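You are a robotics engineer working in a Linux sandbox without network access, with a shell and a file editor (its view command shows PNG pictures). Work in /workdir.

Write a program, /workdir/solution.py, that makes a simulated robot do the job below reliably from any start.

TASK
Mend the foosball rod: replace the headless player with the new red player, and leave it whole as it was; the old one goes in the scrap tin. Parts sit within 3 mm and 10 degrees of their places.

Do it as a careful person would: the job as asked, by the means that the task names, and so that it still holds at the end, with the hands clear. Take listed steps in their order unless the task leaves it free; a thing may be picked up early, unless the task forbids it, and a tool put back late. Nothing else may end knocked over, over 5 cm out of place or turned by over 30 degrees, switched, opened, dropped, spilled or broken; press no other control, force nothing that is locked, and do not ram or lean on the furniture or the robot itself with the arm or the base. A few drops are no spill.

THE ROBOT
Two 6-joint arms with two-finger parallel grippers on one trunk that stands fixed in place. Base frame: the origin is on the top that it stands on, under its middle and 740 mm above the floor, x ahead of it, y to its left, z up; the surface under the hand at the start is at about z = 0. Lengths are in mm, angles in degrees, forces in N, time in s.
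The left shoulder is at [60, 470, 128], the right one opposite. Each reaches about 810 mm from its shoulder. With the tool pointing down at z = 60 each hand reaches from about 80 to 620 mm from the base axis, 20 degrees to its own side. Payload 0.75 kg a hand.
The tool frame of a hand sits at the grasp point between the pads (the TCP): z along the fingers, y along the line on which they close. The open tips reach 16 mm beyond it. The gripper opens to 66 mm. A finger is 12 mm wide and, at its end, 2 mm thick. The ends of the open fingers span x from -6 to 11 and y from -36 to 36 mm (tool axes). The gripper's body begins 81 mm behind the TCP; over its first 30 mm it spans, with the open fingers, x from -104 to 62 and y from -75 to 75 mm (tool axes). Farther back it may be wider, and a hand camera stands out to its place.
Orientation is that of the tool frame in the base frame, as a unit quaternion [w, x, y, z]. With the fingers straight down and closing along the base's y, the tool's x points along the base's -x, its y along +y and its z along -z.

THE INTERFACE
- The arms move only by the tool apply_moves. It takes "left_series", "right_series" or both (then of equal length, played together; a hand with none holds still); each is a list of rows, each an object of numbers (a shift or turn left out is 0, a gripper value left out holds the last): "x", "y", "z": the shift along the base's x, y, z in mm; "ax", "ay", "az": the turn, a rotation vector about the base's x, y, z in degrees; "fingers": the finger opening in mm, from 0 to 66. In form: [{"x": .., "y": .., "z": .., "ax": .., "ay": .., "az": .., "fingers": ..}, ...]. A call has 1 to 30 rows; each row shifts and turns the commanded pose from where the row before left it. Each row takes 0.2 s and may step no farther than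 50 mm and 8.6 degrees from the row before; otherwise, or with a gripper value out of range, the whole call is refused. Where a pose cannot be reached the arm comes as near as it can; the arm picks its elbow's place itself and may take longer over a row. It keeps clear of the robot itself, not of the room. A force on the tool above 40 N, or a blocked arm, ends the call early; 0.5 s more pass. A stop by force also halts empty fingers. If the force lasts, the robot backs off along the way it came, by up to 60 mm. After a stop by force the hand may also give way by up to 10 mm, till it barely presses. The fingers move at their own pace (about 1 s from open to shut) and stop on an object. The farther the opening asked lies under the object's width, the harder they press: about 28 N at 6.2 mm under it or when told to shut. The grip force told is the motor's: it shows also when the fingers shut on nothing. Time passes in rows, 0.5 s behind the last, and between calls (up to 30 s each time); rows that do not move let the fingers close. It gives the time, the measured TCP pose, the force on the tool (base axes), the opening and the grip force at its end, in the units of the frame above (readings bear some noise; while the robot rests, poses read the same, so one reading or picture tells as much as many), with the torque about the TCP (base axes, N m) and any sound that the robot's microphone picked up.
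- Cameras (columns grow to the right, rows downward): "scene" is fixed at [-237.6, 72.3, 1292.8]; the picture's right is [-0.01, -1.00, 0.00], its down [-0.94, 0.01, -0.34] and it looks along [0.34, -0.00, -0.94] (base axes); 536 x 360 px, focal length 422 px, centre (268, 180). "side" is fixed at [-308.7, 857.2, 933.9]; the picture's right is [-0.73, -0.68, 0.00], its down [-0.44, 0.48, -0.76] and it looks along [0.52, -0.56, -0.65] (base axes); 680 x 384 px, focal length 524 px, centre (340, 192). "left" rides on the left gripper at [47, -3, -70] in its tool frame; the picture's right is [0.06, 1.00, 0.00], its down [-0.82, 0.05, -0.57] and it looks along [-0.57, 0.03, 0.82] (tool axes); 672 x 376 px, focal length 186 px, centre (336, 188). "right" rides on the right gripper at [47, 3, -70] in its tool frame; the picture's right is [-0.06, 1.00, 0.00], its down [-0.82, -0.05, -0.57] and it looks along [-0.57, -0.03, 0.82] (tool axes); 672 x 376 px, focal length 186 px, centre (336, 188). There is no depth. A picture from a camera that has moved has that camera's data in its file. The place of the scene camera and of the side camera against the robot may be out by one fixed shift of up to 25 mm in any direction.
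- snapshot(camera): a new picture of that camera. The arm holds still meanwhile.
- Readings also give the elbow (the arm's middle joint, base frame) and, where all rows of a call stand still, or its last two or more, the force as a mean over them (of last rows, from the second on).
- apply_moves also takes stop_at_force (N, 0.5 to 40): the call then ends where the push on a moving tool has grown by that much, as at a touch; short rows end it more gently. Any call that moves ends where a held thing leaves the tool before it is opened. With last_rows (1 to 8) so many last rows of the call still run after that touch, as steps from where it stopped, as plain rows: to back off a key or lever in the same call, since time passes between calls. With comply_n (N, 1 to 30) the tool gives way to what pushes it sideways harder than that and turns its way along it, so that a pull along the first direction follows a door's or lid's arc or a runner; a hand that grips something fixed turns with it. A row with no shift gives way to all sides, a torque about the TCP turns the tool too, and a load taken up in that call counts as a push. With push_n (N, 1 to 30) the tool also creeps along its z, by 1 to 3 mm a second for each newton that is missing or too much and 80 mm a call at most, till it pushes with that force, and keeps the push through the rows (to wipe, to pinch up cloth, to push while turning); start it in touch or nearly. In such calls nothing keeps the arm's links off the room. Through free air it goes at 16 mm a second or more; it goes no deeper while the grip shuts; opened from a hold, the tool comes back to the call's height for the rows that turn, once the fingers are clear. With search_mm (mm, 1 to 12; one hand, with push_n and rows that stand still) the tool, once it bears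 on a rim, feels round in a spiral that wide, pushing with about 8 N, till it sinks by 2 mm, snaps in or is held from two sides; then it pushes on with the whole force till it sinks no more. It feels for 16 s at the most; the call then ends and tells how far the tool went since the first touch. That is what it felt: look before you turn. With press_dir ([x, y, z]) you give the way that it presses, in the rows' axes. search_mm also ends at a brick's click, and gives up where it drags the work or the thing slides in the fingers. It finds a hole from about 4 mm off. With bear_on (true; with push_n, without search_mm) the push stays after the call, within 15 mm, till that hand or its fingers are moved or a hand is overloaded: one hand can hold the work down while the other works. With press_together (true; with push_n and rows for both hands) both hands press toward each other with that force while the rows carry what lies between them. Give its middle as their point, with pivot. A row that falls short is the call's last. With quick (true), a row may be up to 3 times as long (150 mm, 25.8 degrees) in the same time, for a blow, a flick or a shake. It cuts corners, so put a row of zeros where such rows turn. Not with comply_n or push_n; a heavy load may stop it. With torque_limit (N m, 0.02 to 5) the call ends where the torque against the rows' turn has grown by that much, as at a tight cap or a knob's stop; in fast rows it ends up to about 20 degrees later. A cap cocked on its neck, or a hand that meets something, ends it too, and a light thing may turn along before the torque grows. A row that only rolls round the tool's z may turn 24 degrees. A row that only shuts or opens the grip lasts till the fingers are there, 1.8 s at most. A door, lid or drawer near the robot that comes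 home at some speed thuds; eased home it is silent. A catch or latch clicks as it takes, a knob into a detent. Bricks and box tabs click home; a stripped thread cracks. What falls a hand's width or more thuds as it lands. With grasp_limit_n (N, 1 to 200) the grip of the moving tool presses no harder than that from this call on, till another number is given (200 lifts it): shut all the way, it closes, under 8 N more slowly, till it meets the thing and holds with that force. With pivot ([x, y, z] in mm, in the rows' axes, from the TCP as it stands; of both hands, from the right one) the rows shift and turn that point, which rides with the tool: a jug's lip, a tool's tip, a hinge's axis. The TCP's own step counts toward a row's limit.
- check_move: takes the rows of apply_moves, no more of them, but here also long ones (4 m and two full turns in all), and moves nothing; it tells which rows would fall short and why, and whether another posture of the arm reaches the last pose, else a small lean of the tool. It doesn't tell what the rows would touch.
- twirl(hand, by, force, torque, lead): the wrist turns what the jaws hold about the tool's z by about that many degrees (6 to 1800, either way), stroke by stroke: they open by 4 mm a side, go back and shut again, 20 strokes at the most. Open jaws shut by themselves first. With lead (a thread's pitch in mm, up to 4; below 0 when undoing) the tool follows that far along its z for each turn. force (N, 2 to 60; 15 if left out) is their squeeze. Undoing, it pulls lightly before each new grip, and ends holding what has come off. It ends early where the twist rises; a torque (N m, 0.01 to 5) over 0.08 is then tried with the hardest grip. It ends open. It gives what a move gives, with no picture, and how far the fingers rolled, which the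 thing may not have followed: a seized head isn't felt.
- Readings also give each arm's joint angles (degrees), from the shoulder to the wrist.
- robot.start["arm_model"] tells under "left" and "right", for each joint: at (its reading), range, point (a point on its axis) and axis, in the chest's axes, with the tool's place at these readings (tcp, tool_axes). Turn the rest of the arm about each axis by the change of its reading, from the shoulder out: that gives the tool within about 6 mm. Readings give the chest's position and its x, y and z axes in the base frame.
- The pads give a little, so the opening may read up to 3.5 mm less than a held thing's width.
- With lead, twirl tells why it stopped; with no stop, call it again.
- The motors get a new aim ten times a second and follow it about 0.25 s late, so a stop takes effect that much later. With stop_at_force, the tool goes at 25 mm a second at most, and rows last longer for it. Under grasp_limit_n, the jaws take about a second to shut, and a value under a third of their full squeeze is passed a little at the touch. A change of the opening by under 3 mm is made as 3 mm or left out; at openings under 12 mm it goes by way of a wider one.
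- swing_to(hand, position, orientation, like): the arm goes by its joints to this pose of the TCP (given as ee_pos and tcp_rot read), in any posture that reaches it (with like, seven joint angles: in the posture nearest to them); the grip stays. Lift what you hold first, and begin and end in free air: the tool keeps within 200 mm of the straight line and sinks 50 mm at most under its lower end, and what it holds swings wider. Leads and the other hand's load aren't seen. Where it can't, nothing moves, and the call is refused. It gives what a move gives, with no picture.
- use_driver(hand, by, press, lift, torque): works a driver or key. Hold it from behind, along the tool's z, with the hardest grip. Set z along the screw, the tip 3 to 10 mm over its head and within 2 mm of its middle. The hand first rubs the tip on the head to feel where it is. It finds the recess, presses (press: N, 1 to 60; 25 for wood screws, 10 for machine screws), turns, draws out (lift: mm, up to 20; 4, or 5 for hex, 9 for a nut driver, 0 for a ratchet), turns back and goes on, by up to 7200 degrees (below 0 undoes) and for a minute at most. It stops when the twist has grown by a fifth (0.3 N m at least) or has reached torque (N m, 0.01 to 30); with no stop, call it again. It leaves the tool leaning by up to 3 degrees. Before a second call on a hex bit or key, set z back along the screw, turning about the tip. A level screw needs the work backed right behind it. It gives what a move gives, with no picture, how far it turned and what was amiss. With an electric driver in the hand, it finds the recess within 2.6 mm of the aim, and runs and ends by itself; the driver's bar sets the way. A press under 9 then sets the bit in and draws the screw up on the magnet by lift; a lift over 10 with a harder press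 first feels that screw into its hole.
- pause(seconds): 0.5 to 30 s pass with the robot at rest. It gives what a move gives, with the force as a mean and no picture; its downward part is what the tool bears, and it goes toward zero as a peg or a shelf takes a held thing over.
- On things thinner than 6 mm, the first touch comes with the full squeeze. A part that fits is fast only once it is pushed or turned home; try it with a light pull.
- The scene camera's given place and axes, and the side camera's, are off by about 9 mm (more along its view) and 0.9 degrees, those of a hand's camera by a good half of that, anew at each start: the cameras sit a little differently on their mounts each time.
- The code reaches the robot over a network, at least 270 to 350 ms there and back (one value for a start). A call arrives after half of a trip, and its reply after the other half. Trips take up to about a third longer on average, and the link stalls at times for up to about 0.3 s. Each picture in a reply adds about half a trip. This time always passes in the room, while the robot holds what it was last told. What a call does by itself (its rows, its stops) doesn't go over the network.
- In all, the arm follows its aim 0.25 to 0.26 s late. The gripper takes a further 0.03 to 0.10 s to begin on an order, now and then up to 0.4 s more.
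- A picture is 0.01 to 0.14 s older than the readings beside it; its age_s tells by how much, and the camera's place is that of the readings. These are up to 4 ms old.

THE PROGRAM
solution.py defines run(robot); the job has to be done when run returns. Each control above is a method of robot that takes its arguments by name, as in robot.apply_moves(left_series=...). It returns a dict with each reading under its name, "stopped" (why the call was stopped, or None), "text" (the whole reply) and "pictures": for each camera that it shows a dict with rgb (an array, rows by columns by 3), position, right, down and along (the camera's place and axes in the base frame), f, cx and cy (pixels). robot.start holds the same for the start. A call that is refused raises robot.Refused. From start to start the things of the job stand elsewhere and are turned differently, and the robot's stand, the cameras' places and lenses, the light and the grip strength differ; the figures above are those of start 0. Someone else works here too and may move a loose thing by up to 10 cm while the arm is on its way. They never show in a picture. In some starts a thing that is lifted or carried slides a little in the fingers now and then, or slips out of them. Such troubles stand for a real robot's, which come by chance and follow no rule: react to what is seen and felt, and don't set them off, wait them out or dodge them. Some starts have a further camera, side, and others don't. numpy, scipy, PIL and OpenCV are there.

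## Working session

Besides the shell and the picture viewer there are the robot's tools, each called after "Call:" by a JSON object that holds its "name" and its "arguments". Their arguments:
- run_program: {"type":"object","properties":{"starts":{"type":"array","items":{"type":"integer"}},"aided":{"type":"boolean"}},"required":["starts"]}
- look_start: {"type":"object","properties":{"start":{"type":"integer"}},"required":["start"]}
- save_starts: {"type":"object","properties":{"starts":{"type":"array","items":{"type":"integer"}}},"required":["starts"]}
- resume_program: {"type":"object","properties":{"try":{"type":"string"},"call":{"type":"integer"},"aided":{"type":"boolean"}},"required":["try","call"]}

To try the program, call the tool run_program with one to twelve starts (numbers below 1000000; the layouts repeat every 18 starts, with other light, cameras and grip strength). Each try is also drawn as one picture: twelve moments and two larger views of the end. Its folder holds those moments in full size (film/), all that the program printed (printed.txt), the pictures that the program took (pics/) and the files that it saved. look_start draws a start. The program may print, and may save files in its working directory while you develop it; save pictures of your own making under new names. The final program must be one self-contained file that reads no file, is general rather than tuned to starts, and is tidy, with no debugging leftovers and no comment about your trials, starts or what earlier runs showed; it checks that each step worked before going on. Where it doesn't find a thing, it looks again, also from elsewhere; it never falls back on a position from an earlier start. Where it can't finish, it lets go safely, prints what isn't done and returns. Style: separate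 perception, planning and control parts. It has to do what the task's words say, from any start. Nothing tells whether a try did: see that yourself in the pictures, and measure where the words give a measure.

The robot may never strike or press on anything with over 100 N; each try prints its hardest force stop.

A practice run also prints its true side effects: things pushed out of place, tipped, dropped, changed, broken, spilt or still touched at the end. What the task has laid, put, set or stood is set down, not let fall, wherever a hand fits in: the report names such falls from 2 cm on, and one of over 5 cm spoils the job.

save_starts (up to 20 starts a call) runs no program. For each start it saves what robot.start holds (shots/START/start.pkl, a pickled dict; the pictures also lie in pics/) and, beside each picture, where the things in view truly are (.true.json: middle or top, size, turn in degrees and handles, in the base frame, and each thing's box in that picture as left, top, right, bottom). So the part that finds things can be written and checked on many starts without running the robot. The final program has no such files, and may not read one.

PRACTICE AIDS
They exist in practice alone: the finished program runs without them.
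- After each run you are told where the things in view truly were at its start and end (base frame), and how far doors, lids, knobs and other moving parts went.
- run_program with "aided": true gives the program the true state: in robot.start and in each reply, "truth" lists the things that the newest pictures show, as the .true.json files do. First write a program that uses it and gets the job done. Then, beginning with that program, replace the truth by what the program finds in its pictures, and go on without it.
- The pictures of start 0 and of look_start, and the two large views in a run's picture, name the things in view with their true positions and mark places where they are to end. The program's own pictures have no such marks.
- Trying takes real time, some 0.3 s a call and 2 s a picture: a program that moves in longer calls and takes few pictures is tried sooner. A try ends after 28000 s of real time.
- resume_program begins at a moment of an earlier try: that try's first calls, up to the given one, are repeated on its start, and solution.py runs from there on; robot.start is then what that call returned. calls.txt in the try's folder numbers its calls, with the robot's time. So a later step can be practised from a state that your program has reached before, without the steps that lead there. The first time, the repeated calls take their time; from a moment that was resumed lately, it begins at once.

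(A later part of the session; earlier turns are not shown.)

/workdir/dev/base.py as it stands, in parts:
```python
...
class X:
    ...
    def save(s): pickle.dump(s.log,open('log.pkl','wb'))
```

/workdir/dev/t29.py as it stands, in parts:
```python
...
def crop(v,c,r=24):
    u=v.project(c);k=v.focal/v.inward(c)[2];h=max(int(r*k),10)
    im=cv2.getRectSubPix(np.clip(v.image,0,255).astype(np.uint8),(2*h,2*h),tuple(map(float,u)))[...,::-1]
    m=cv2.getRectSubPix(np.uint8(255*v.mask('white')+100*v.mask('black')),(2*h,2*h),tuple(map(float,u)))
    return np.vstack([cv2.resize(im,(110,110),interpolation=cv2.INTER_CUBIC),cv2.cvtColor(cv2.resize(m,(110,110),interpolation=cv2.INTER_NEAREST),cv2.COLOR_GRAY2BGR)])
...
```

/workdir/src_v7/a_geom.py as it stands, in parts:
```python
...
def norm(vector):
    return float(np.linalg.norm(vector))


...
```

```bash
cd /workdir && cat src/d_world.py
```

```text
class Part:
    """One part. place is "rod", "loose" or "hand", or None while it is lost."""

    def __init__(self, name, kind, T, place):
        self.name, self.kind, self.pose, self.place = name, kind, T, place
        self.grip = self.in_hand = None  # how it was taken, and its pose in the tool's frame
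        self.for_rod = kind is not HEADLESS
        self.doubtful = False  # whether it has only been seen from afar where it lies
        self.lost_at = T[:3, 3]  # its last certain place, while it is lost or doubtful
        self.mirages = []  # spots at which something else looked like it
        self.glimpses = []  # close pictures that did not show it as it was thought to lie
        self.failed_grips = 0

    def solids(self):
        return placed(self.kind.solids, self.pose)

    def middle(self):
        return apply(self.pose, self.kind.middle)

    def heights(self):
        """The heights of its lowest and its highest point."""
        z = apply(self.pose, self.kind.corners)[:, 2]
        return z.min(), z.max()


class Bench:
    """What is known of the things on the table."""

    CELL, CORNER, SHAPE = 10.0, np.array([-200.0, -800.0]), (95, 161)

    def __init__(self, stand):
        self.stand, self.tin = stand, None
        self.stack = [Part(name, kind, raised(stand, seat), "rod") for name, kind, seat in STACK]
        self.new = Part("new player", PLAYER, stand, None)
        self.cells = lattice(*map(range, self.SHAPE), [0]) * self.CELL + [*self.CORNER, 0]
        self.bare, self.tall = np.zeros(self.SHAPE, bool), np.zeros((0, 3))
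        self.taken = []  # spots that turned out not to be bare

    def move_stand(self, stand):
        self.stand = stand
        for part, (_, _, seat) in zip(self.stack, STACK):
            part.pose = raised(stand, seat)

    def parts(self, *places, but=None):
        return [part for part in [*self.stack, self.new] if part.place in places and part is not but]

    def solids(self, *places, but=None):
        return [solid for part in self.parts(*places, but=but) for solid in part.solids()]

    def held(self):
        return next(iter(self.parts("hand")), None)

    def rod(self, but=None):
        return placed(VICE, self.stand) + self.solids("rod", but=but)

    def from_rod(self, point):
        return apart(point, self.stand[:3, 3])

    def next_seat(self, but=None):
        """The height at which the next part sits on the rod."""
        return STACK[len(self.parts("rod", but=but))][2]

    def in_tin(self, spot):
        return self.tin is not None and (np.abs(apply(inv(self.tin), spot)) < TIN)[:2].all()

    def ground(self, spot):
        """The point on the table, the tin's floor or the vice's plate under a spot."""
        on_plate = (np.abs(apply(inv(self.stand), spot)) < PLATE)[:2].all()
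        return np.r_[spot[:2], TIN_FLOOR if self.in_tin(spot) else PLATE[2] if on_plate else 0.0]

    def obstacles(self, but=None):
        points = [apply(self.stand, VICE_SKIN), self.tall]
        points += [apply(part.pose, part.kind.skin) for part in self.parts("rod", "loose", but=but)]
        return np.vstack(points + ([] if self.tin is None else [apply(self.tin, TIN_RIM)]))

    def chart(self, views):
        """Notes where the table is bare, and takes large white things ahead of the arms for tall ones."""
        white = np.zeros(self.SHAPE, bool)
        for view in views:
            near = np.linalg.norm(self.cells - view.pose[:3, 3], axis=1) < 800
            shown = (near & view.shows(self.cells, view.fingers + self.rod())).reshape(self.SHAPE)
            pixels = view.project(self.cells).reshape(*self.SHAPE, 2)
            self.bare |= shown & (sample(view.mask("wood"), pixels) > 0.9)
            red, _, blue = np.moveaxis(sample(view.image, pixels), -1, 0)
            white |= shown & (sample(view.mask("white"), pixels) > 0.5) & (red < 1.5 * blue)
        ahead = (self.cells[:, 0] > 200) & (np.linalg.norm(self.cells - self.tin[:3, 3], axis=1) > 130)
        tall = np.uint8(white & ~self.bare & ahead.reshape(self.SHAPE))
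        tall = cv2.morphologyEx(tall, cv2.MORPH_CLOSE, np.ones((3, 3), np.uint8))
        tall = cv2.morphologyEx(tall, cv2.MORPH_OPEN, np.ones((6, 6), np.uint8))
        edge = self.cells[(tall > cv2.erode(tall, np.ones((3, 3), np.uint8))).ravel()][::3]
        self.tall = (edge[:, None] + np.arange(10, 280, 30)[:, None] * UP).reshape(-1, 3)

    def bare_share(self, spot, radius):
        return self.bare.ravel()[np.linalg.norm(self.cells[:, :2] - spot[:2], axis=1) < radius].mean()


class Eye:
    """Keeps the bench and a hand's true pose up to date with that hand's camera."""

    def __init__(self, robot, arm, calibration, bench):
        self.robot, self.arm, self.calibration, self.bench = robot, arm, calibration, bench
        self.first = View(robot.start["pictures"][arm.side])
        self.told = inv(arm.pose) @ self.first.pose
        self.mount, self.mount_merit = fit_mount(self.first, self.told, arm.gap)
        self.first.reading = arm.pose, arm.q, arm.gap

    def snapshot(self):
        view = View(self.robot.snapshot(camera=self.arm.side)["pictures"][self.arm.side])
        self.arm.locate(view.pose @ inv(self.told))
        view.reading = self.arm.pose, self.arm.q, self.arm.gap
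        if self.mount_merit < 0.9 and not self.calibration.sights:
            fits = (self.mount, self.mount_merit), fit_mount(view, self.told, self.arm.gap)
            self.mount, self.mount_merit = max(fits, key=lambda fit: fit[1])
        return self.place_camera(view)

    def place_camera(self, view):
        read, q, gap = view.reading
        view.hand = self.calibration.true(read, q)
        view.pose, view.fingers = view.hand @ self.mount, placed(fingers_at(gap), view.hand)
        for part in self.bench.parts("hand"):
            part.pose = view.hand @ part.in_hand
        return view

    def around(self, view, but=None):
        """The known solids in a picture, besides the stand and the tin."""
        return view.fingers + TRUNK + self.bench.solids("hand", "loose", but=but)

    def known(self, view, but=None):
        """All known solids in a picture."""
        tin = [] if self.bench.tin is None else placed(TIN_SHEETS, self.bench.tin)
        return self.around(view, but) + self.bench.rod(but) + tin

    def look(self, rough=False):
        view = self.snapshot()
        view.anchored = self.anchor(view, rough) or not rough and self.anchor(view, True)
        return view

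    def anchor(self, view, rough):
        """Learns the hand's true pose from how the picture shows the vice and the rod."""
        rod, others, frame = self.bench.rod(), self.around(view), pose(view.hand[:3, 3])
        if not view.shows(apply(self.bench.stand, [[0, 0, 7.5], [0, 0, 90]]), view.fingers).any():
            return False
        slide = Sketch(view, rod, others).slide(frame, (5, 5, 4, 3, 3, 3), 8) if rough else np.eye(4)
        slack = (8, 8, 6, 3, 3, 3) if rough else (3, 3, 3, 1, 1, 1)
        fit = Fit(view, placed(rod, slide), slide @ frame, slack, others, (8, 6, 4, 3, 2, 2))
        if fit.quality < (0.7 if rough else 0.6) or fit.count < 80:
            return False
        self.calibration.learn(*view.reading[:2], inv(fit.motion @ slide) @ view.hand, fit.information)
        self.place_camera(view)
        return True

    def meet_stand(self, view, first):
        """Starts the calibration on the stand, if the picture shows it. The first eye says where that is."""
        bench = self.bench
        yaws = range(0, 360, 45) if first else heading(bench.stand[:3, 0]) + np.array([0, 15, -15])
        seen = spot_stand(view, placed(bench.rod(), inv(bench.stand)), yaws, view.fingers)
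        if seen is None or seen.quality < 0.6 or self.mount_merit < 0.7:
            return False
        if first:
            bench.move_stand(pose(apply(seen.pose, ROD_TOP * UP) * [1, 1, 0], spin(heading(seen.pose[:3, 0]))))
        self.calibration.restart(bench.stand[:3, 3])
        self.calibration.learn(*view.reading[:2], bench.stand @ inv(seen.pose) @ view.hand, 0.3 * np.eye(6))
        if not self.anchor(self.place_camera(view), False):
            self.calibration.restart(bench.stand[:3, 3])
        return bool(self.calibration.sights)

    def see_held(self, view, part, just_taken=False):
        """Measures how a part sits in the fingers, in which it may have slid."""
        kind, others, guess = part.kind, self.known(view, part), view.hand @ part.in_hand
        solids, twist = kind.pinched(self.arm.gap, part.in_hand[1, :3]), 0.01 if kind.round else 0.7
        frame = pose(apply(view.hand, PINCH * UP), view.hand[:3, :3])
        slack = (1.2, 0.7, 0.7, 0.2, 0.4, twist) if just_taken else (1.0, 0.7, 1.2, 0.2, 1.2, twist)
        seen = Sighting(view, solids, guess, frame, slack, others)
        for slide in (4, 9):
            if seen.quality < 0.7:
                spread = (slide, 0.5, slide, 0.1, 2.5 * slide, 0.1)
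                again = Sighting(view, solids, guess, frame, (3, 0.7, 3, 0.5, 5, twist), others, spread)
                better = again.merit > seen.merit + (0.08 if again.quality > 0.6 else 0.2)
                seen = again if better or seen.quality < 0.35 and again.quality > 0.5 else seen
        if seen.quality < 0.35:
            return False
        part.pose, part.in_hand = seen.pose, inv(view.hand) @ seen.pose
        return True

    def see_on_rod(self, view, part, heights, quality=0.45):
        """Looks for a part on the rod at about these heights."""
        others, kind = self.known(view, part), part.kind
        guess = likeliest(view, kind.solids, [raised(self.bench.stand, z) for z in heights], others)
        slack = (0.7, 0.7, 2, 0.3, 0.3, 0.01 if kind.round else 4)
        seen = Sighting(view, kind.solids, guess, guess, slack, others)
        if seen.quality < quality or seen.body < 0.6:
            return False
        part.pose, part.place, part.doubtful = seen.pose, "rod", False
        return True

    def see_topmost(self, view, part):
        """Looks for a part on the rod: on its seat, or else higher up."""
        seat = self.bench.next_seat(part)
        return (self.see_on_rod(view, part, [seat], 0.62)
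                or self.see_on_rod(view, part, np.arange(seat, ROD_TOP - 4, 6), 0.55))

    def see_in_place(self, view, part, doubt=4):
        """Looks for a loose part where it was, or off by about doubt."""
        others = self.known(view, part)
        for off in (0, doubt):
            seen = spot_lying(view, part.kind, part.pose, others, off)
            if seen.merit > (0.67 if off else 0.72):
                reverse = part.kind is CAP and cap_reversed(view, seen.pose, others)
                part.pose = seen.pose @ CAP.flip if reverse else seen.pose
                return True
        return False

    def see_anywhere(self, views, part, pool=np.mean):
        """Looks for a loose part all over these pictures, preferring what they agree on, near its last place."""
        def doubt(seen):
            middle = apply(seen.pose, kind.middle)
            return 1.0 if any(apart(middle, spot) < 15 for spot in part.mirages) else apart(middle, part.lost_at) / 2000

        def rank(seen):
            checks = [spot_lying(view, kind, seen.pose, self.known(view, part), 4) for view in views]
            return pool([seen.merit, *(check.merit for check in checks if check.shown > 0.8)]) - doubt(seen)

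        kind, sightings = part.kind, []
        for twin in self.bench.parts("loose", but=part):
            if twin.kind.colour == kind.colour:  # it may have been knocked aside, and must not be taken for the part
                any(self.see_in_place(view, twin, 8) for view in views)
        for view in views:
            others = self.known(view, part)
            sightings += spot_parts(view, kind, others, self.bench.ground)
            if part.place == "loose":
                sightings.append(spot_lying(view, kind, part.pose, others, 4))
        sightings = [seen for seen in sightings if seen.merit > max(0.6, 0.5 + doubt(seen))]
        if sightings:
            T = max(sorted(sightings, key=lambda seen: doubt(seen) - seen.merit)[:12], key=rank).pose
            if kind.round and T[2, 2] > 0.7:  # its yaw does not show
                T = pose(T[:3, 3], spin(heading(part.pose[:3, 0])))
            if apart(apply(T, kind.middle), part.lost_at) > 15:
                part.failed_grips = 0
            part.pose, part.place, part.doubtful = T, "loose", True
        return bool(sightings)

    def misses(self, view, part):
        """Whether the picture shows that a loose part is not where it was."""
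        sketch = Sketch(view, part.solids(), self.known(view, part))
        return sketch.shown > 0.3 and sketch.agreement(np.eye(4)[None])[0, 0] < 0.35

    def sees_bare(self, view, T, kind):
        """Whether the table is bare under and round a part at pose T, as far as the picture shows."""
        middle, radius = apply(T, kind.corners.mean(axis=0)) * [1, 1, 0], 22 if kind.round else 58
        points = middle + lattice(*[np.arange(-radius, radius, 3)] * 2, [0])
        outside = np.abs(apply(inv(T), points) - kind.box.mean(axis=0)) - np.ptp(kind.box, axis=0) / 2
        points = points[(outside.max(axis=1) < 10) & view.shows(points, self.known(view))]
        return len(points) < 10 or sample(view.mask("wood"), view.project(points)[None]).mean() > 0.8

    def see_tin(self, views):
        """Looks for the tin all over these pictures."""
        seen = best_of(filter(None, (spot_tin(view, self.around(view) + self.bench.rod()) for view in views)), 0)
        if seen:
            self.bench.tin = seen.pose
        return seen is not None

    def see_tin_in_place(self, view):
        """Looks for the tin where it was, and takes it to be there if that place is hidden."""
        seen = follow_tin(view, self.bench.tin, self.around(view) + self.bench.rod())
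        if seen.score > 0.8 and seen.quality > 0.55:
            self.bench.tin = seen.pose
            return True
        return seen.shown < 0.3

    def hints(self, spot):
        """Rough places at which the fixed cameras show what spot(view, others) looks for."""
        bench, places = self.bench, []
        for camera in ("scene", "side"):
            if camera in self.robot.start["pictures"]:
                view = View(self.robot.snapshot(camera=camera)["pictures"][camera])
                stand = spot_stand(view, placed(bench.rod(), inv(bench.stand)), [heading(bench.stand[:3, 0])])
                if stand and apart(stand.pose[:3, 3], bench.stand[:3, 3]) < 80:
                    view.pose = shifted(view.pose, (bench.stand[:3, 3] - stand.pose[:3, 3]) * [1, 1, 0])
                others = TRUNK + bench.rod() + bench.solids("loose")
                for seen in filter(None, spot(view, others)):
                    if all(apart(seen.pose[:3, 3], place) > 40 for place in places):
                        places.append(seen.pose[:3, 3])
        return places
```

```bash
cd /workdir && ls runs | tail -90 | tr '\n' ' '; echo; ls runs/029_start112; cat dev/spies.py | cut -c1-260; grep -nE "====|take>|take<|set_down|fit" runs/029_start112/trace.txt | cut -c1-230 | head -60
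```

```text
020_start61 020_start62 020_start63 020_start64 020_start71 020_start72 020_start73 020_start74 020_start75 026_start1000 026_start1003 026_start1004 026_start1006 026_start1007 026_start1008 026_start1009 026_start1010 026_start1011 026_start1012 027_start1000 027_start1003 027_start1004 027_start1006 027_start1007 027_start1011 027_start1013 027_start1014 027_start1015 027_start1016 028_start100 028_start101 028_start102 028_start103 028_start104 028_start105 028_start106 028_start107 028_start108 028_start109 028_start110 028_start111 029_start112 029_start113 029_start114 029_start115 029_start116 029_start117 029_start118 029_start119 029_start120 029_start121 029_start122 029_start123 030_start1000 030_start1003 030_start1006 030_start130 030_start131 030_start132 030_start133 030_start134 030_start135 030_start136 031_start130 031_start131 032_start200 032_start201 032_start202 032_start203 032_start204 032_start205 032_start206 032_start207 032_start208 032_start209 032_start210 032_start211 033_start203 034_start300 034_start301 034_start302 034_start303 034_start304 034_start305 034_start306 034_start307 034_start308 034_start309 034_start310 034_start311 
calls.txt
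film
film.png
log.pkl
pics
printed.txt
solution.py
trace.txt
vis.pkl
for _n in ("take", "park", "scrap", "fit", "find", "examine", "press_home", "thread"):
    _spy(Worker, _n, lambda s, part, *a, **k: f"==== {s.arm.side} {part.name} {part.place} {_P(part.pose)}" + (f" grip {_G(a[0].pose)} gap {a[0].gap:.0f}" if a and isinstance(a[0], Grip) else ""))
_spy(Worker, "recover", lambda s: f"==== {s.arm.side}")
_spy(Worker, "find_stand", lambda s, *a, **k: f"==== {s.arm.side}", lambda s, r, *a, **k: f"mountq {s.eye.mount_merit:.2f}")
def _G(T):
    yaw = wrap(heading(T[:3, 1]) - 90)
    z = spin(-yaw) @ T[:3, 2]
    return f"{T[:3, 3]} y{yaw:.0f} l{np.degrees(np.arctan2(z[0], -z[2])):.0f} r{np.degrees(np.arcsin(z[1])):.0f}"
_spy(Job, "survey", None, lambda s, r: f"stand {_P(s.bench.stand)} tin {_P(s.bench.tin)} new {_P(s.bench.new.pose)}")
_spy(Hand, "move", None, lambda s, r, goal, *a, **k: f"goal {goal[:3,3]} miss {s.miss(goal)} rot {step_between(goal, s.pose())[3:]} F {s.arm.force} gap {s.arm.gap:.1f}")
_spy(Hand, "travel", None, lambda s, r, goal, *a, **k: f"goal {_G(goal)} miss {s.miss(goal)} rot {step_between(goal, s.pose())[3:]} F {s.arm.force} gap {s.arm.gap:.1f}")
_spy(Hand, "fingers", None, lambda s, r, gap, *a, **k: f"{gap} -> {s.arm.gap:.1f} at {s.pose()[:3,3]} F {s.arm.force}")
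_spy(Hand, "press", None, lambda s, r, top, *a, **k: f"miss {s.miss(top)} aim-pose {s.arm.aim[:3,3]-s.arm.pose[:3,3]} F {s.arm.force} sounds {s.arm.sounds}")
_spy(Eye, "see_held", None, lambda s, r, view, part, *a, **k: f"{r} in_hand {part.in_hand[:3,3]} slant {slant(part.kind, part.in_hand[:3,2]):.1f} pose {_P(part.pose)} {_STATE.get('seen')}")
for _n in ("see_on_rod", "see_in_place", "see_anywhere"):
    _spy(Eye, _n, None, lambda s, r, view, part, *a, **k: f"{r} {_P(part.pose)} {_STATE.get('seen')}")
_spy(Eye, "misses", None, lambda s, r, *a, **k: f"{r}")
_spy(Eye, "see_tin_in_place", None, lambda s, r, *a, **k: f"{r} {_P(s.bench.tin)} {_STATE.get('seen')}")
_spy(Eye, "sees_bare", None, lambda s, r, *a, **k: f"{r}")
_spy(Eye, "meet_stand", None, lambda s, r, *a, **k: f"{r} {_STATE.get('seen')}")
_spy(Eye, "hints", None, lambda s, r, *a, **k: f"{r}")
_spy(Eye, "see_tin", None, lambda s, r, *a, **k: f"{r} {_P(s.bench.tin) if r else ''} {_STATE.get('seen')}")
_anchor = Eye.anchor
def _anchor2(s, view, rough):
    before = view.hand
    _STATE["fit"] = None
    r = _anchor(s, view, rough)
    if _STATE["fit"]:
        _trace("anchor<", r, step_between(before, view.hand), _STATE["fit"])
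    return r
Eye.anchor = _anchor2
_sinit = Sighting.__init__
def _sinit2(s, *a, **k):
    _sinit(s, *a, **k)
    _STATE["seen"] = f"q {s.quality:.2f} sc {s.score:.2f} body {s.body:.2f} shown {s.shown:.2f}"
Sighting.__init__ = _sinit2
_finit = Fit.__init__
def _finit2(s, *a, **k):
    _finit(s, *a, **k)
    _STATE["fit"] = f"q {s.quality:.2f} n {s.count}"
Fit.__init__ = _finit2
_VIS = []
def _keep(name):
    inner = getattr(Eye, name)
    def outer(s, view, part=None, *a, **k):
        if isinstance(view, list) and not view:
            return inner(s, view, part, *a, **k)
        v = view[-1] if isinstance(view, list) else view
        rec = dict(n=_STATE["n"], what=name, side=s.arm.side, cam=v.pose.copy(), hand=v.hand.copy(), gap=v.reading[2],
                   stand=s.bench.stand.copy(), tin=s.bench.tin, anchored=v.anchored, name=None,
                   parts=[(p.name, p.place, p.pose.copy()) for p in [*s.bench.stack, s.bench.new]])
        if part is not None:
            rec.update(name=part.name, before=part.pose.copy(), in_hand=None if part.in_hand is None else part.in_hand.copy())
        r = inner(s, view, part, *a, **k) if part is not None else inner(s, view)
        rec.update(ok=r, after=part.pose.copy() if part is not None else s.bench.tin)
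        _VIS.append(rec)
        return r
    setattr(Eye, name, outer)
for _n in ("see_held", "see_on_rod", "see_in_place", "see_anywhere", "see_tin", "see_tin_in_place"):
    _keep(_n)
import os as _os
if _os.path.exists("/workdir/dev/extra.py") and not _STATE.get("noextra"):
    exec(open("/workdir/dev/extra.py").read())
1:[  0    0.0 c   10] find_stand> ==== left
19:[ 12   39.8 c   41] examine> ==== left new player loose [113.9 178.4  -0.4] yaw -16.9 tilt 0.0
25:[ 16   70.3 c   51] take> ==== left end cap rod [247.9 158.4 227. ] yaw -88.5 tilt 0.0 grip [247.9 158.4 249. ] y-89 l0 r0 gap 43
34:[ 22   91.4 c   53] park> ==== left end cap hand [247.7 158.5 227.1] yaw -88.6 tilt 0.5
52:[ 33  112.0 c   56] take> ==== left upper buffer rod [247.9 158.4 212. ] yaw -88.5 tilt 0.0 grip [247.9 158.4 232.5] y-89 l0 r0 gap 47
61:[ 39  123.8 c   58] park> ==== left upper buffer hand [248.9 159.  212.5] yaw -88.6 tilt 0.0
74:[ 49  142.0 c   60] take> ==== left top player rod [247.9 158.4 184. ] yaw -88.5 tilt 0.0 grip [247.9 158.4 213. ] y-89 l0 r0 gap 41
83:[ 55  153.9 c   62] park> ==== left top player hand [248.2 158.4 184. ] yaw -88.8 tilt 0.5
96:[ 65  172.2 c   63] take> ==== left upper spacer rod [247.9 158.4 158. ] yaw -88.5 tilt 0.0 grip [247.9 158.4 182. ] y-89 l0 r0 gap 40
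105:[ 71  184.0 c   65] park> ==== left upper spacer hand [248.7 158.1 156.5] yaw -88.6 tilt 0.2
123:[ 82  205.0 c   68] take> ==== left headless player rod [247.9 158.4 130. ] yaw -88.5 tilt 0.0 grip [247.9 158.4 165.5] y-89 l0 r0 gap 41
132:[ 88  217.1 c   69] park> ==== left headless player hand [248.1 158.7 130.2] yaw -88.7 tilt 0.4
147:[100  244.4 c   71] find_stand> ==== right
157:[108  261.6 c   74] take> ==== right headless player loose [222.8   6.8   0.3] yaw -87.9 tilt 0.0 grip [222.8   6.8  28.3] y92 l0 r0 gap 41
169:[116  272.6 c   75] scrap> ==== right headless player hand [222.2   5.1  -2.2] yaw -88.2 tilt 0.3
190:[132  300.7 c   78] take> ==== left new player loose [115.4 179.3  -0.7] yaw -17.8 tilt 0.0 grip [115.4 179.3  28.3] y-18 l0 r0 gap 41
202:[140  314.8 c   80] fit> ==== left new player hand [112.6 179.9  -0.3] yaw -18.1 tilt 0.4
206:[142  317.6 c   81] thread> ==== left new player hand [108.9 178.7  57. ] yaw -18.8 tilt 1.0
224:[157  343.5 c   82] take> ==== left upper spacer loose [374.  132.2   0.7] yaw -88.7 tilt 0.0 grip [374.  132.2  24.7] y-89 l0 r0 gap 40
238:[165  356.2 c   83] fit> ==== left upper spacer hand [367.  132.6  -4.3] yaw -89.0 tilt 0.3
242:[167  358.9 c   84] thread> ==== left upper spacer hand [371.3 132.8  60.4] yaw -88.5 tilt 0.3
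261:[183  385.6 c   86] take> ==== left top player loose [399.7 334.3   0.8] yaw -88.3 tilt 0.0 grip [399.7 334.3  29.8] y-88 l0 r0 gap 41
270:[191  398.3 c   87] fit> ==== left top player hand [397.8 335.5  -1.1] yaw -88.0 tilt 0.4
273:[193  401.0 c   87] thread> ==== left top player hand [397.2 336.8  54.3] yaw -87.7 tilt 0.8
292:[209  427.1 c   89] take> ==== left upper buffer loose [148.7  82.7   0.3] yaw -88.6 tilt 0.0 grip [148.7  82.7  20.8] y-89 l0 r0 gap 47
301:[217  440.6 c   90] fit> ==== left upper buffer hand [145.2  82.5  -1.5] yaw -89.0 tilt 0.2
304:[219  443.4 c   90] thread> ==== left upper buffer hand [144.2  81.9  56. ] yaw -88.9 tilt 0.6
322:[234  467.3 c   92] take> ==== left end cap loose [352.  234.6  -1.2] yaw -28.7 tilt 0.0 grip [352.  234.6  20.8] y-29 l0 r0 gap 43
332:[242  480.4 c   93] fit> ==== left end cap hand [350.4 234.8  -3.1] yaw -28.5 tilt 0.0
336:[244  483.2 c   93] thread> ==== left end cap hand [350.  235.1  58.2] yaw -28.4 tilt 0.7
354:[259  507.2 c   95] press_home> ==== left end cap rod [248.2 158.2 228.1] yaw -88.5 tilt 0.0
```

```bash
cd /workdir && cat > dev/t52.py <<'EOF'
"""spin of the round parts: believed twist of each regrip, and the true turn over time"""
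import pickle,sys,re,glob,numpy as np
for d in sys.argv[1:]:
    log=pickle.load(open(d+'/log.pkl','rb'))
    tr=open(d+'/trace.txt').read().splitlines()
    out=[]
    marks=[]
    for l in tr:
        m=re.match(r'\[\s*(\d+).*?\] (\w+)> ==== (\w+) (upper spacer|upper buffer|end cap) (\w+) \[(.*?)\] yaw (\S+) tilt (\S+)(?: grip \[.*?\] y(\S+) l(\S+))?',l)
        if m and m[2] in('take','park','fit'): marks.append((int(m[1]),m[2],m[4],m[5],np.array(m[6].split(),float),float(m[7]),m[9],m[10]))
    def true_turn(n,name,p):
        key={'upper spacer':'spacer','upper buffer':'buffer','end cap':'cap'}[name]
        for k in list(range(n,min(n+4,len(log))))+list(range(n,0,-1)):
            t=log[k][2].get('truth') or []
            t=t if isinstance(t,list) else t.get('things',[])
            c=[x for x in t if key in x.get('name','') and 'middle' in x and np.linalg.norm(np.array(x['middle'])-p-[0,0,10])<30]
            if c: return round([v for kk,v in c[0].items() if 'turn' in kk][0])
    for name in ('upper spacer','upper buffer','end cap'):
        s=''
        for n,what,nm,place,p,yaw,gy,gl in marks:
            if nm==name and not(what=='take' and place=='rod'):
                s+=f' {what}[b{yaw:.0f} t{true_turn(n,name,p)}'+(f' tw{(float(gy)-yaw+180)%360-180:.0f} l{gl}' if gy else '')+']'
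        out.append(name[-6:]+s)
    print(d[5:],' | '.join(out))
EOF
python3 - <<'EOF'
import pickle
log=pickle.load(open('/workdir/runs/029_start112/log.pkl','rb'))
print(log[12][2].get('truth')[:2] if isinstance(log[12][2].get('truth'),list) else log[12][2].get('truth'))
EOF
python3 dev/t52.py runs/028_* runs/029_*
```

```text
[{'name': 'rubber buffer', 'centre': [240.0, 150.0, 69.0], 'size': [25.0, 25.0, 14.0], 'yaw': -90.0, 'tilt': 0, 'foot_top_z': [62.0, 76.0]}, {'name': 'red player', 'centre': [240.0, 162.0, 90.0], 'size': [90.0, 19.0, 28.0], 'yaw': -90.0, 'tilt': 0, 'foot_top_z': [76.0, 104.0]}]
028_start100 spacer park[b-91 tNone] take[b-91 tNone tw-0 l0] fit[b-91 tNone] | buffer park[b-90 tNone] take[b-91 tNone tw-0 l0] fit[b-91 tNone] | nd cap park[b-91 tNone] take[b-31 tNone tw-0 l0] fit[b-31 tNone]
028_start101 spacer park[b-88 tNone] take[b-148 tNone tw0 l0] fit[b-148 tNone] | buffer park[b-89 tNone] take[b-28 tNone tw0 l0] fit[b-28 tNone] | nd cap park[b-88 tNone] take[b-88 tNone tw0 l0] fit[b-89 tNone]
028_start102 spacer park[b-92 tNone] take[b-151 tNone tw90 l0] fit[b-152 tNone] | buffer park[b-91 tNone] take[b-91 tNone tw0 l0] fit[b-91 tNone] | nd cap park[b-92 tNone] take[b-32 tNone tw0 l0] fit[b-32 tNone]
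028_start103 spacer park[b-90 tNone] take[b-90 tNone tw-0 l0] fit[b-90 tNone] | buffer park[b-90 tNone] take[b-120 tNone tw0 l0] fit[b-120 tNone] | nd cap park[b-90 tNone] take[b-30 tNone tw-0 l0] fit[b-29 tNone]
028_start104 spacer park[b-89 tNone] take[b-148 tNone tw-1 l0] fit[b-149 tNone] | buffer park[b-88 tNone] take[b-119 tNone tw-0 l0] fit[b-119 tNone] | nd cap park[b-88 tNone] take[b-28 tNone tw-1 l0] fit[b-28 tNone]
028_start105 spacer park[b-90 tNone] take[b-150 tNone tw90 l0] fit[b-150 tNone] | buffer park[b-90 tNone] take[b-90 tNone tw-0 l0] fit[b-90 tNone] | nd cap park[b-90 tNone] take[b-30 tNone tw0 l0] fit[b-30 tNone]
028_start106 spacer park[b-90 tNone] take[b-91 tNone tw1 l0] fit[b-90 tNone] | buffer park[b-91 tNone] take[b-151 tNone tw1 l0] fit[b-151 tNone] | nd cap park[b-90 tNone] take[b-31 tNone tw1 l0] fit[b-31 tNone]
028_start107 spacer park[b-90 tNone] take[b-151 tNone tw1 l0] fit[b-151 tNone] | buffer park[b-90 tNone] take[b-121 tNone tw1 l0] fit[b-121 tNone] | nd cap park[b-90 tNone] take[b-30 tNone tw0 l0] fit[b-30 tNone]
028_start108 spacer park[b-88 tNone] take[b-57 tNone tw-1 l0] fit[b-57 tNone] | buffer park[b-88 tNone] take[b-88 tNone tw-0 l0] fit[b-88 tNone] | nd cap park[b-89 tNone] take[b-28 tNone tw0 l0] fit[b-28 tNone]
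028_start109 spacer park[b-91 tNone] take[b-30 tNone tw-1 l0] fit[b-30 tNone] | buffer park[b-91 tNone] take[b-91 tNone tw-0 l0] fit[b-91 tNone] | nd cap park[b-91 tNone] take[b-91 tNone tw-0 l0] fit[b-90 tNone]
028_start110 spacer park[b-89 tNone] take[b-90 tNone tw1 l0] fit[b-90 tNone] | buffer park[b-89 tNone] take[b-179 tNone tw0 l0] fit[b-179 tNone] | nd cap park[b-90 tNone] take[b-89 tNone tw0 l0] fit[b-89 tNone]
028_start111 spacer park[b-91 tNone] take[b-61 tNone tw0 l0] fit[b-61 tNone] | buffer park[b-91 tNone] take[b-92 tNone tw1 l0] fit[b-92 tNone] | nd cap park[b-91 tNone] take[b-91 tNone tw-0 l0] fit[b-91 tNone]
029_start112 spacer park[b-89 tNone] take[b-89 tNone tw-0 l0] fit[b-89 tNone] | buffer park[b-89 tNone] take[b-89 tNone tw-0 l0] fit[b-89 tNone] | nd cap park[b-89 tNone] take[b-29 tNone tw-0 l0] fit[b-28 tNone]
029_start113 spacer park[b-90 tNone] take[b-90 tNone tw-0 l0] fit[b-90 tNone] | buffer park[b-90 tNone] take[b-30 tNone tw-0 l0] fit[b-29 tNone] | nd cap park[b-90 tNone] take[b-150 tNone tw-0 l0] fit[b-149 tNone]
029_start114 spacer park[b-89 tNone] take[b-149 tNone tw-0 l0] fit[b-149 tNone] | buffer park[b-89 tNone] take[b-119 tNone tw0 l0] fit[b-119 tNone] | nd cap park[b-89 tNone] take[b-29 tNone tw0 l0] fit[b-30 tNone]
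029_start115 spacer park[b-90 tNone] take[b-90 tNone tw0 l0] fit[b-90 tNone] | buffer park[b-90 tNone] take[b-150 tNone tw0 l0] fit[b-150 tNone] | nd cap park[b-90 tNone] take[b-30 tNone tw-0 l0] fit[b-30 tNone]
029_start116 spacer park[b-88 tNone] take[b-88 tNone tw0 l0] fit[b-89 tNone] | buffer park[b-88 tNone] take[b-88 tNone tw0 l0] fit[b-88 tNone] | nd cap park[b-88 tNone] take[b-28 tNone tw0 l0] fit[b-29 tNone]
029_start117 spacer park[b-90 tNone] take[b-90 tNone tw0 l0] fit[b-91 tNone] | buffer park[b-90 tNone] take[b-90 tNone tw0 l0] fit[b-90 tNone] | nd cap park[b-90 tNone] take[b-150 tNone tw0 l0] fit[b-150 tNone]
029_start118 spacer park[b-90 tNone] take[b-91 tNone tw-0 l0] fit[b-92 tNone] | buffer park[b-91 tNone] take[b-91 tNone tw0 l0] fit[b-91 tNone] | nd cap park[b-91 tNone] take[b-31 tNone tw-0 l0] fit[b-31 tNone]
029_start119 spacer park[b-88 tNone] take[b-148 tNone tw-0 l0] fit[b-148 tNone] | buffer park[b-88 tNone] take[b-28 tNone tw0 l0] fit[b-28 tNone] | nd cap park[b-88 tNone] take[b-88 tNone tw-0 l0] fit[b-88 tNone]
029_start120 spacer park[b-92 tNone] take[b-152 tNone tw91 l0] fit[b-152 tNone] | buffer park[b-92 tNone] take[b-91 tNone tw0 l0] fit[b-91 tNone] | nd cap park[b-92 tNone] take[b-31 tNone tw-0 l0] fit[b-31 tNone]
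029_start121 spacer park[b-90 tNone] take[b-150 tNone tw-0 l0] fit[b-150 tNone] | buffer park[b-90 tNone] take[b-120 tNone tw-0 l0] fit[b-120 tNone] | nd cap park[b-90 tNone] take[b-30 tNone tw0 l0] fit[b-30 tNone]
029_start122 spacer park[b-88 tNone] take[b-148 tNone tw0 l0] fit[b-148 tNone] | buffer park[b-88 tNone] take[b-88 tNone tw0 l0] fit[b-88 tNone] | nd cap park[b-88 tNone] take[b-28 tNone tw0 l0] fit[b-28 tNone]
029_start123 spacer park[b-90 tNone] take[b-150 tNone tw90 l0] fit[b-150 tNone] | buffer park[b-90 tNone] take[b-90 tNone tw0 l0] fit[b-90 tNone] | nd cap park[b-90 tNone] take[b-31 tNone tw1 l0] fit[b-30 tNone]
```

```bash
cd /workdir && cat > dev/t52.py <<'EOF'
"""spin of the round parts: true turn minus believed turn over time"""
import pickle,sys,re,glob,numpy as np
def wrap(a): return (a+180)%360-180
for d in sys.argv[1:]:
    log=pickle.load(open(d+'/log.pkl','rb')); vis=pickle.load(open(d+'/vis.pkl','rb'))
    out=[]
    for name,key in (('upper spacer','spacer'),('upper buffer','buffer'),('end cap','cap')):
        s='';last=None
        for v in vis:
            if v['name']!=name or not v['ok']: continue
            t=log[v['n']][2].get('truth') or []
            T=v['after']; b=np.degrees(np.arctan2(T[1,0],T[0,0]))
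            c=[x for x in t if key in x['name'] and 'centre' in x and np.linalg.norm(np.array(x['centre'])-T[:3,3]-[0,0,10])<28]
            if not c: continue
            e=wrap(c[0]['yaw']-b)
            if last is None or abs(e-last)>6: s+=f" {v['n']}:{v['what'][4:]}(z{T[2,3]:.0f}){e:+.0f}"; last=e
            fin=c[0]['yaw']
        out.append(name[-6:]+s+f' end{fin:.0f}')
    print(d[5:],' | '.join(out))
EOF
python3 dev/t52.py runs/028_* runs/029_*
```

```text
028_start100 spacer 65:on_rod(z158)+1 end-88 | buffer 33:on_rod(z211)+1 end-87 | nd cap 16:on_rod(z227)+1 271:on_rod(z228)+8 end-83
028_start101 spacer 68:on_rod(z158)-2 end-94 | buffer 35:on_rod(z212)-2 end-92 | nd cap 18:on_rod(z227)-2 end-88
028_start102 spacer 66:on_rod(z158)+1 205:on_rod(z159)-88 end-179 | buffer 34:on_rod(z211)+1 end-95 | nd cap 16:on_rod(z227)+1 269:held(z263)-20 end-113
028_start103 spacer 69:on_rod(z158)-0 end-89 | buffer 34:on_rod(z210)-0 end-92 | nd cap 16:on_rod(z228)-0 end-91
028_start104 spacer 68:on_rod(z158)-1 end-89 | buffer 35:on_rod(z212)-1 end-96 | nd cap 18:on_rod(z227)-1 end-91
028_start105 spacer 67:on_rod(z157)-0 183:on_rod(z158)-93 end177 | buffer 34:on_rod(z210)-0 end-94 | nd cap 16:on_rod(z227)-0 end-90
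028_start106 spacer 66:on_rod(z158)+0 163:held(z-5)+7 end-84 | buffer 33:on_rod(z212)+0 end-89 | nd cap 16:on_rod(z227)+0 end-88
028_start107 spacer 67:on_rod(z158)+0 73:held(z262)+21 end-67 | buffer 34:on_rod(z211)+0 237:held(z264)-7 end-98 | nd cap 16:on_rod(z227)+0 end-92
028_start108 spacer 67:on_rod(z158)-2 82:in_place(z1)-25 end-112 | buffer 34:on_rod(z211)-2 end-94 | nd cap 16:on_rod(z227)-2 32:in_place(z-1)+18 end-70
028_start109 spacer 66:on_rod(z158)+1 end-89 | buffer 33:on_rod(z212)+1 end-92 | nd cap 16:on_rod(z227)+1 end-85
028_start110 spacer 66:on_rod(z158)-1 end-91 | buffer 33:on_rod(z211)-1 end-89 | nd cap 16:on_rod(z227)-1 end-90
028_start111 spacer 64:on_rod(z158)+1 166:held(z3)+7 end-84 | buffer 32:on_rod(z211)+1 end-87 | nd cap 16:on_rod(z227)+1 end-88
029_start112 spacer 67:on_rod(z158)-1 end-92 | buffer 35:on_rod(z211)-1 end-96 | nd cap 18:on_rod(z227)-1 end-92
029_start113 spacer 67:on_rod(z158)-0 end-92 | buffer 35:on_rod(z211)-0 end-92 | nd cap 16:on_rod(z227)-0 end-91
029_start114 spacer 66:on_rod(z158)-1 end-89 | buffer 33:on_rod(z212)-1 41:held(z55)-11 end-101 | nd cap 16:on_rod(z227)-1 end-88
029_start115 spacer 66:on_rod(z158)-0 end-90 | buffer 33:on_rod(z211)-0 end-87 | nd cap 16:on_rod(z228)-0 260:on_rod(z228)+6 end-84
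029_start116 spacer 68:on_rod(z158)-2 74:held(z263)-10 end-100 | buffer 35:on_rod(z212)-2 43:held(z54)-13 end-102 | nd cap 18:on_rod(z227)-2 end-86
029_start117 spacer 66:on_rod(z158)+0 end-89 | buffer 33:on_rod(z211)+0 end-90 | nd cap 16:on_rod(z227)+0 end-88
029_start118 spacer 64:on_rod(z158)+1 end-89 | buffer 32:on_rod(z211)+1 end-90 | nd cap 16:on_rod(z227)+1 248:held(z265)-19 end-110
029_start119 spacer 67:on_rod(z158)-2 end-90 | buffer 34:on_rod(z211)-2 end-89 | nd cap 18:on_rod(z227)-2 278:on_rod(z228)+4 end-84
029_start120 spacer 66:on_rod(z158)+1 192:on_rod(z158)-91 end178 | buffer 34:on_rod(z211)+1 end-89 | nd cap 16:on_rod(z227)+1 end-89
029_start121 spacer 68:on_rod(z158)-0 end-89 | buffer 34:on_rod(z211)-0 end-89 | nd cap 16:on_rod(z227)-0 end-90
029_start122 spacer 66:on_rod(z158)-2 end-90 | buffer 33:on_rod(z211)-2 end-90 | nd cap 16:on_rod(z227)-2 end-85
029_start123 spacer 66:on_rod(z158)+0 188:on_rod(z158)-93 end177 | buffer 33:on_rod(z212)+0 end-89 | nd cap 16:on_rod(z227)+0 end-94
```

```bash
cd /workdir && cmp solution.py runs/034_start305/solution.py && echo "solution.py = the file that ran" && sed -n 64,96p runs/034_start305/calls.txt | tr '\n' ';' && echo && ls runs/034_start305/pics | grep png | sed -n 26,48p | tr '\n' ' '
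python3 - <<'EOF'
import glob,json,os
from PIL import Image,ImageDraw
fs=sorted(f for f in glob.glob('/workdir/runs/034_start305/pics/*_left.png'))
rows=[]
for f in fs[24:46]:
    j=json.load(open(f[:-4]+'.json'))
    print(os.path.basename(f),[round(x) for x in j.get('position',[])],end='; ')
EOF
```

```text
solution.py = the file that ran
64 174.0 s snapshot;65 178.2 s apply_moves;66 178.5 s snapshot;67 182.1 s apply_moves;68 182.5 s snapshot;69 184.3 s apply_moves;70 186.3 s apply_moves;71 186.6 s snapshot;72 189.2 s apply_moves;73 190.5 s apply_moves;74 192.4 s apply_moves;75 194.5 s apply_moves;76 196.4 s apply_moves;77 196.8 s snapshot;78 199.1 s apply_moves;79 199.5 s snapshot;80 203.3 s apply_moves;81 203.7 s snapshot;82 206.2 s apply_moves;83 206.6 s snapshot;84 210.3 s apply_moves;85 210.7 s snapshot;86 216.4 s apply_moves;87 216.8 s snapshot;88 219.4 s apply_moves;89 220.9 s apply_moves;90 222.2 s apply_moves;91 224.1 s apply_moves;92 226.0 s apply_moves;93 226.3 s snapshot;94 231.6 s apply_moves;95 232.0 s snapshot;96 235.9 s apply_moves;
069_left.png 071_left.png 074_left.png 082_left.png 084_left.png 087_left.png 090_left.png 097_left.png 099_left.png 102_left.png 104_left.png 106_left.png 109_left.png 115_left.png 118_left.png 120_left.png 122_left.png 124_left.png 127_left.png 134_left.png 138_right.png 140_right.png 142_right.png 074_left.png [397, 395, 151]; 082_left.png [398, 395, 141]; 084_left.png [246, 249, 354]; 087_left.png [247, 250, 250]; 090_left.png [246, 250, 253]; 097_left.png [226, 280, 364]; 099_left.png [244, 246, 356]; 102_left.png [244, 252, 252]; 104_left.png [245, 252, 251]; 106_left.png [244, 251, 356]; 109_left.png [123, 283, 148]; 115_left.png [124, 281, 143]; 118_left.png [246, 249, 357]; 120_left.png [247, 250, 234]; 122_left.png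 [247, 250, 234]; 124_left.png [246, 249, 366]; 127_left.png [173, 73, 155]; 134_left.png [175, 69, 137]; 180_left.png [144, 338, 143]; 182_left.png [142, 339, 121]; 184_left.png [143, 339, 100]; 186_left.png [142, 339, 100]; 
```

```bash
cd /workdir && python3 - <<'EOF'
from PIL import Image,ImageDraw
ns=['087','090','097','099','104','106']
sheet=Image.new('RGB',(3*420,2*330))
for i,n in enumerate(ns):
    im=Image.open(f'runs/034_start305/pics/{n}_left.png').convert('RGB').crop((231,90,441,255)).resize((420,330),Image.LANCZOS)
    ImageDraw.Draw(im).text((5,5),n,fill=(255,255,0)); sheet.paste(im,(i%3*420,i//3*330))
sheet.save('pics/slip305.png')
EOF
```

```text
(no output)
```

View /workdir/pics/slip305.png

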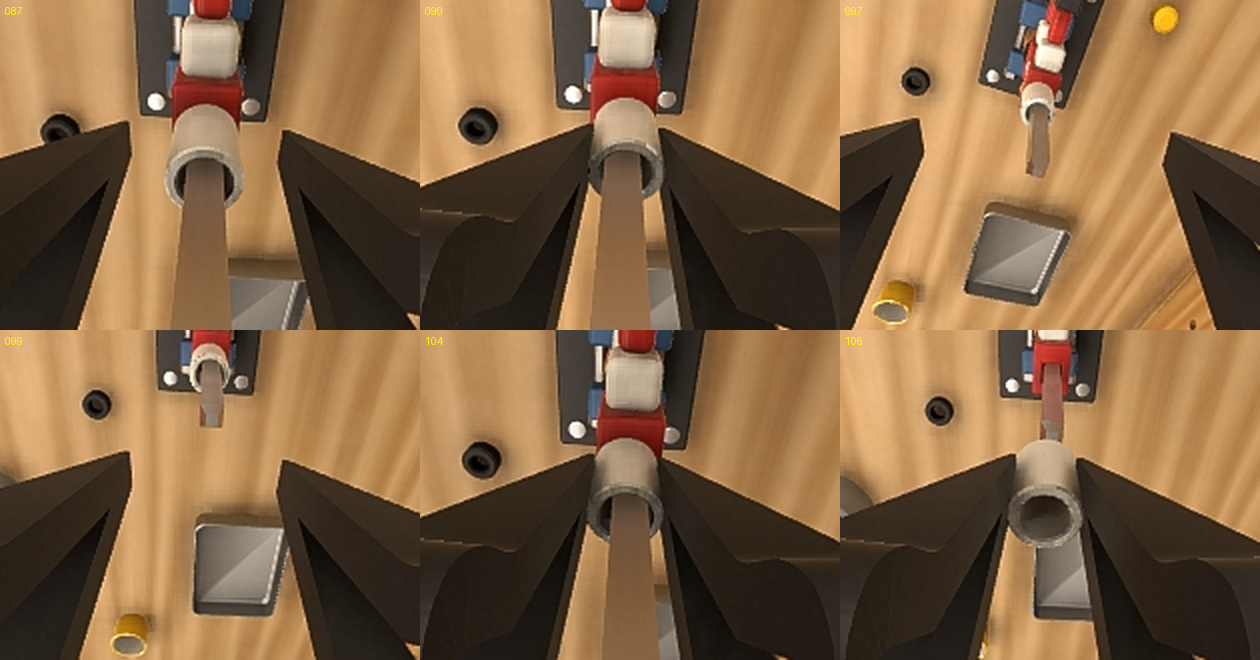

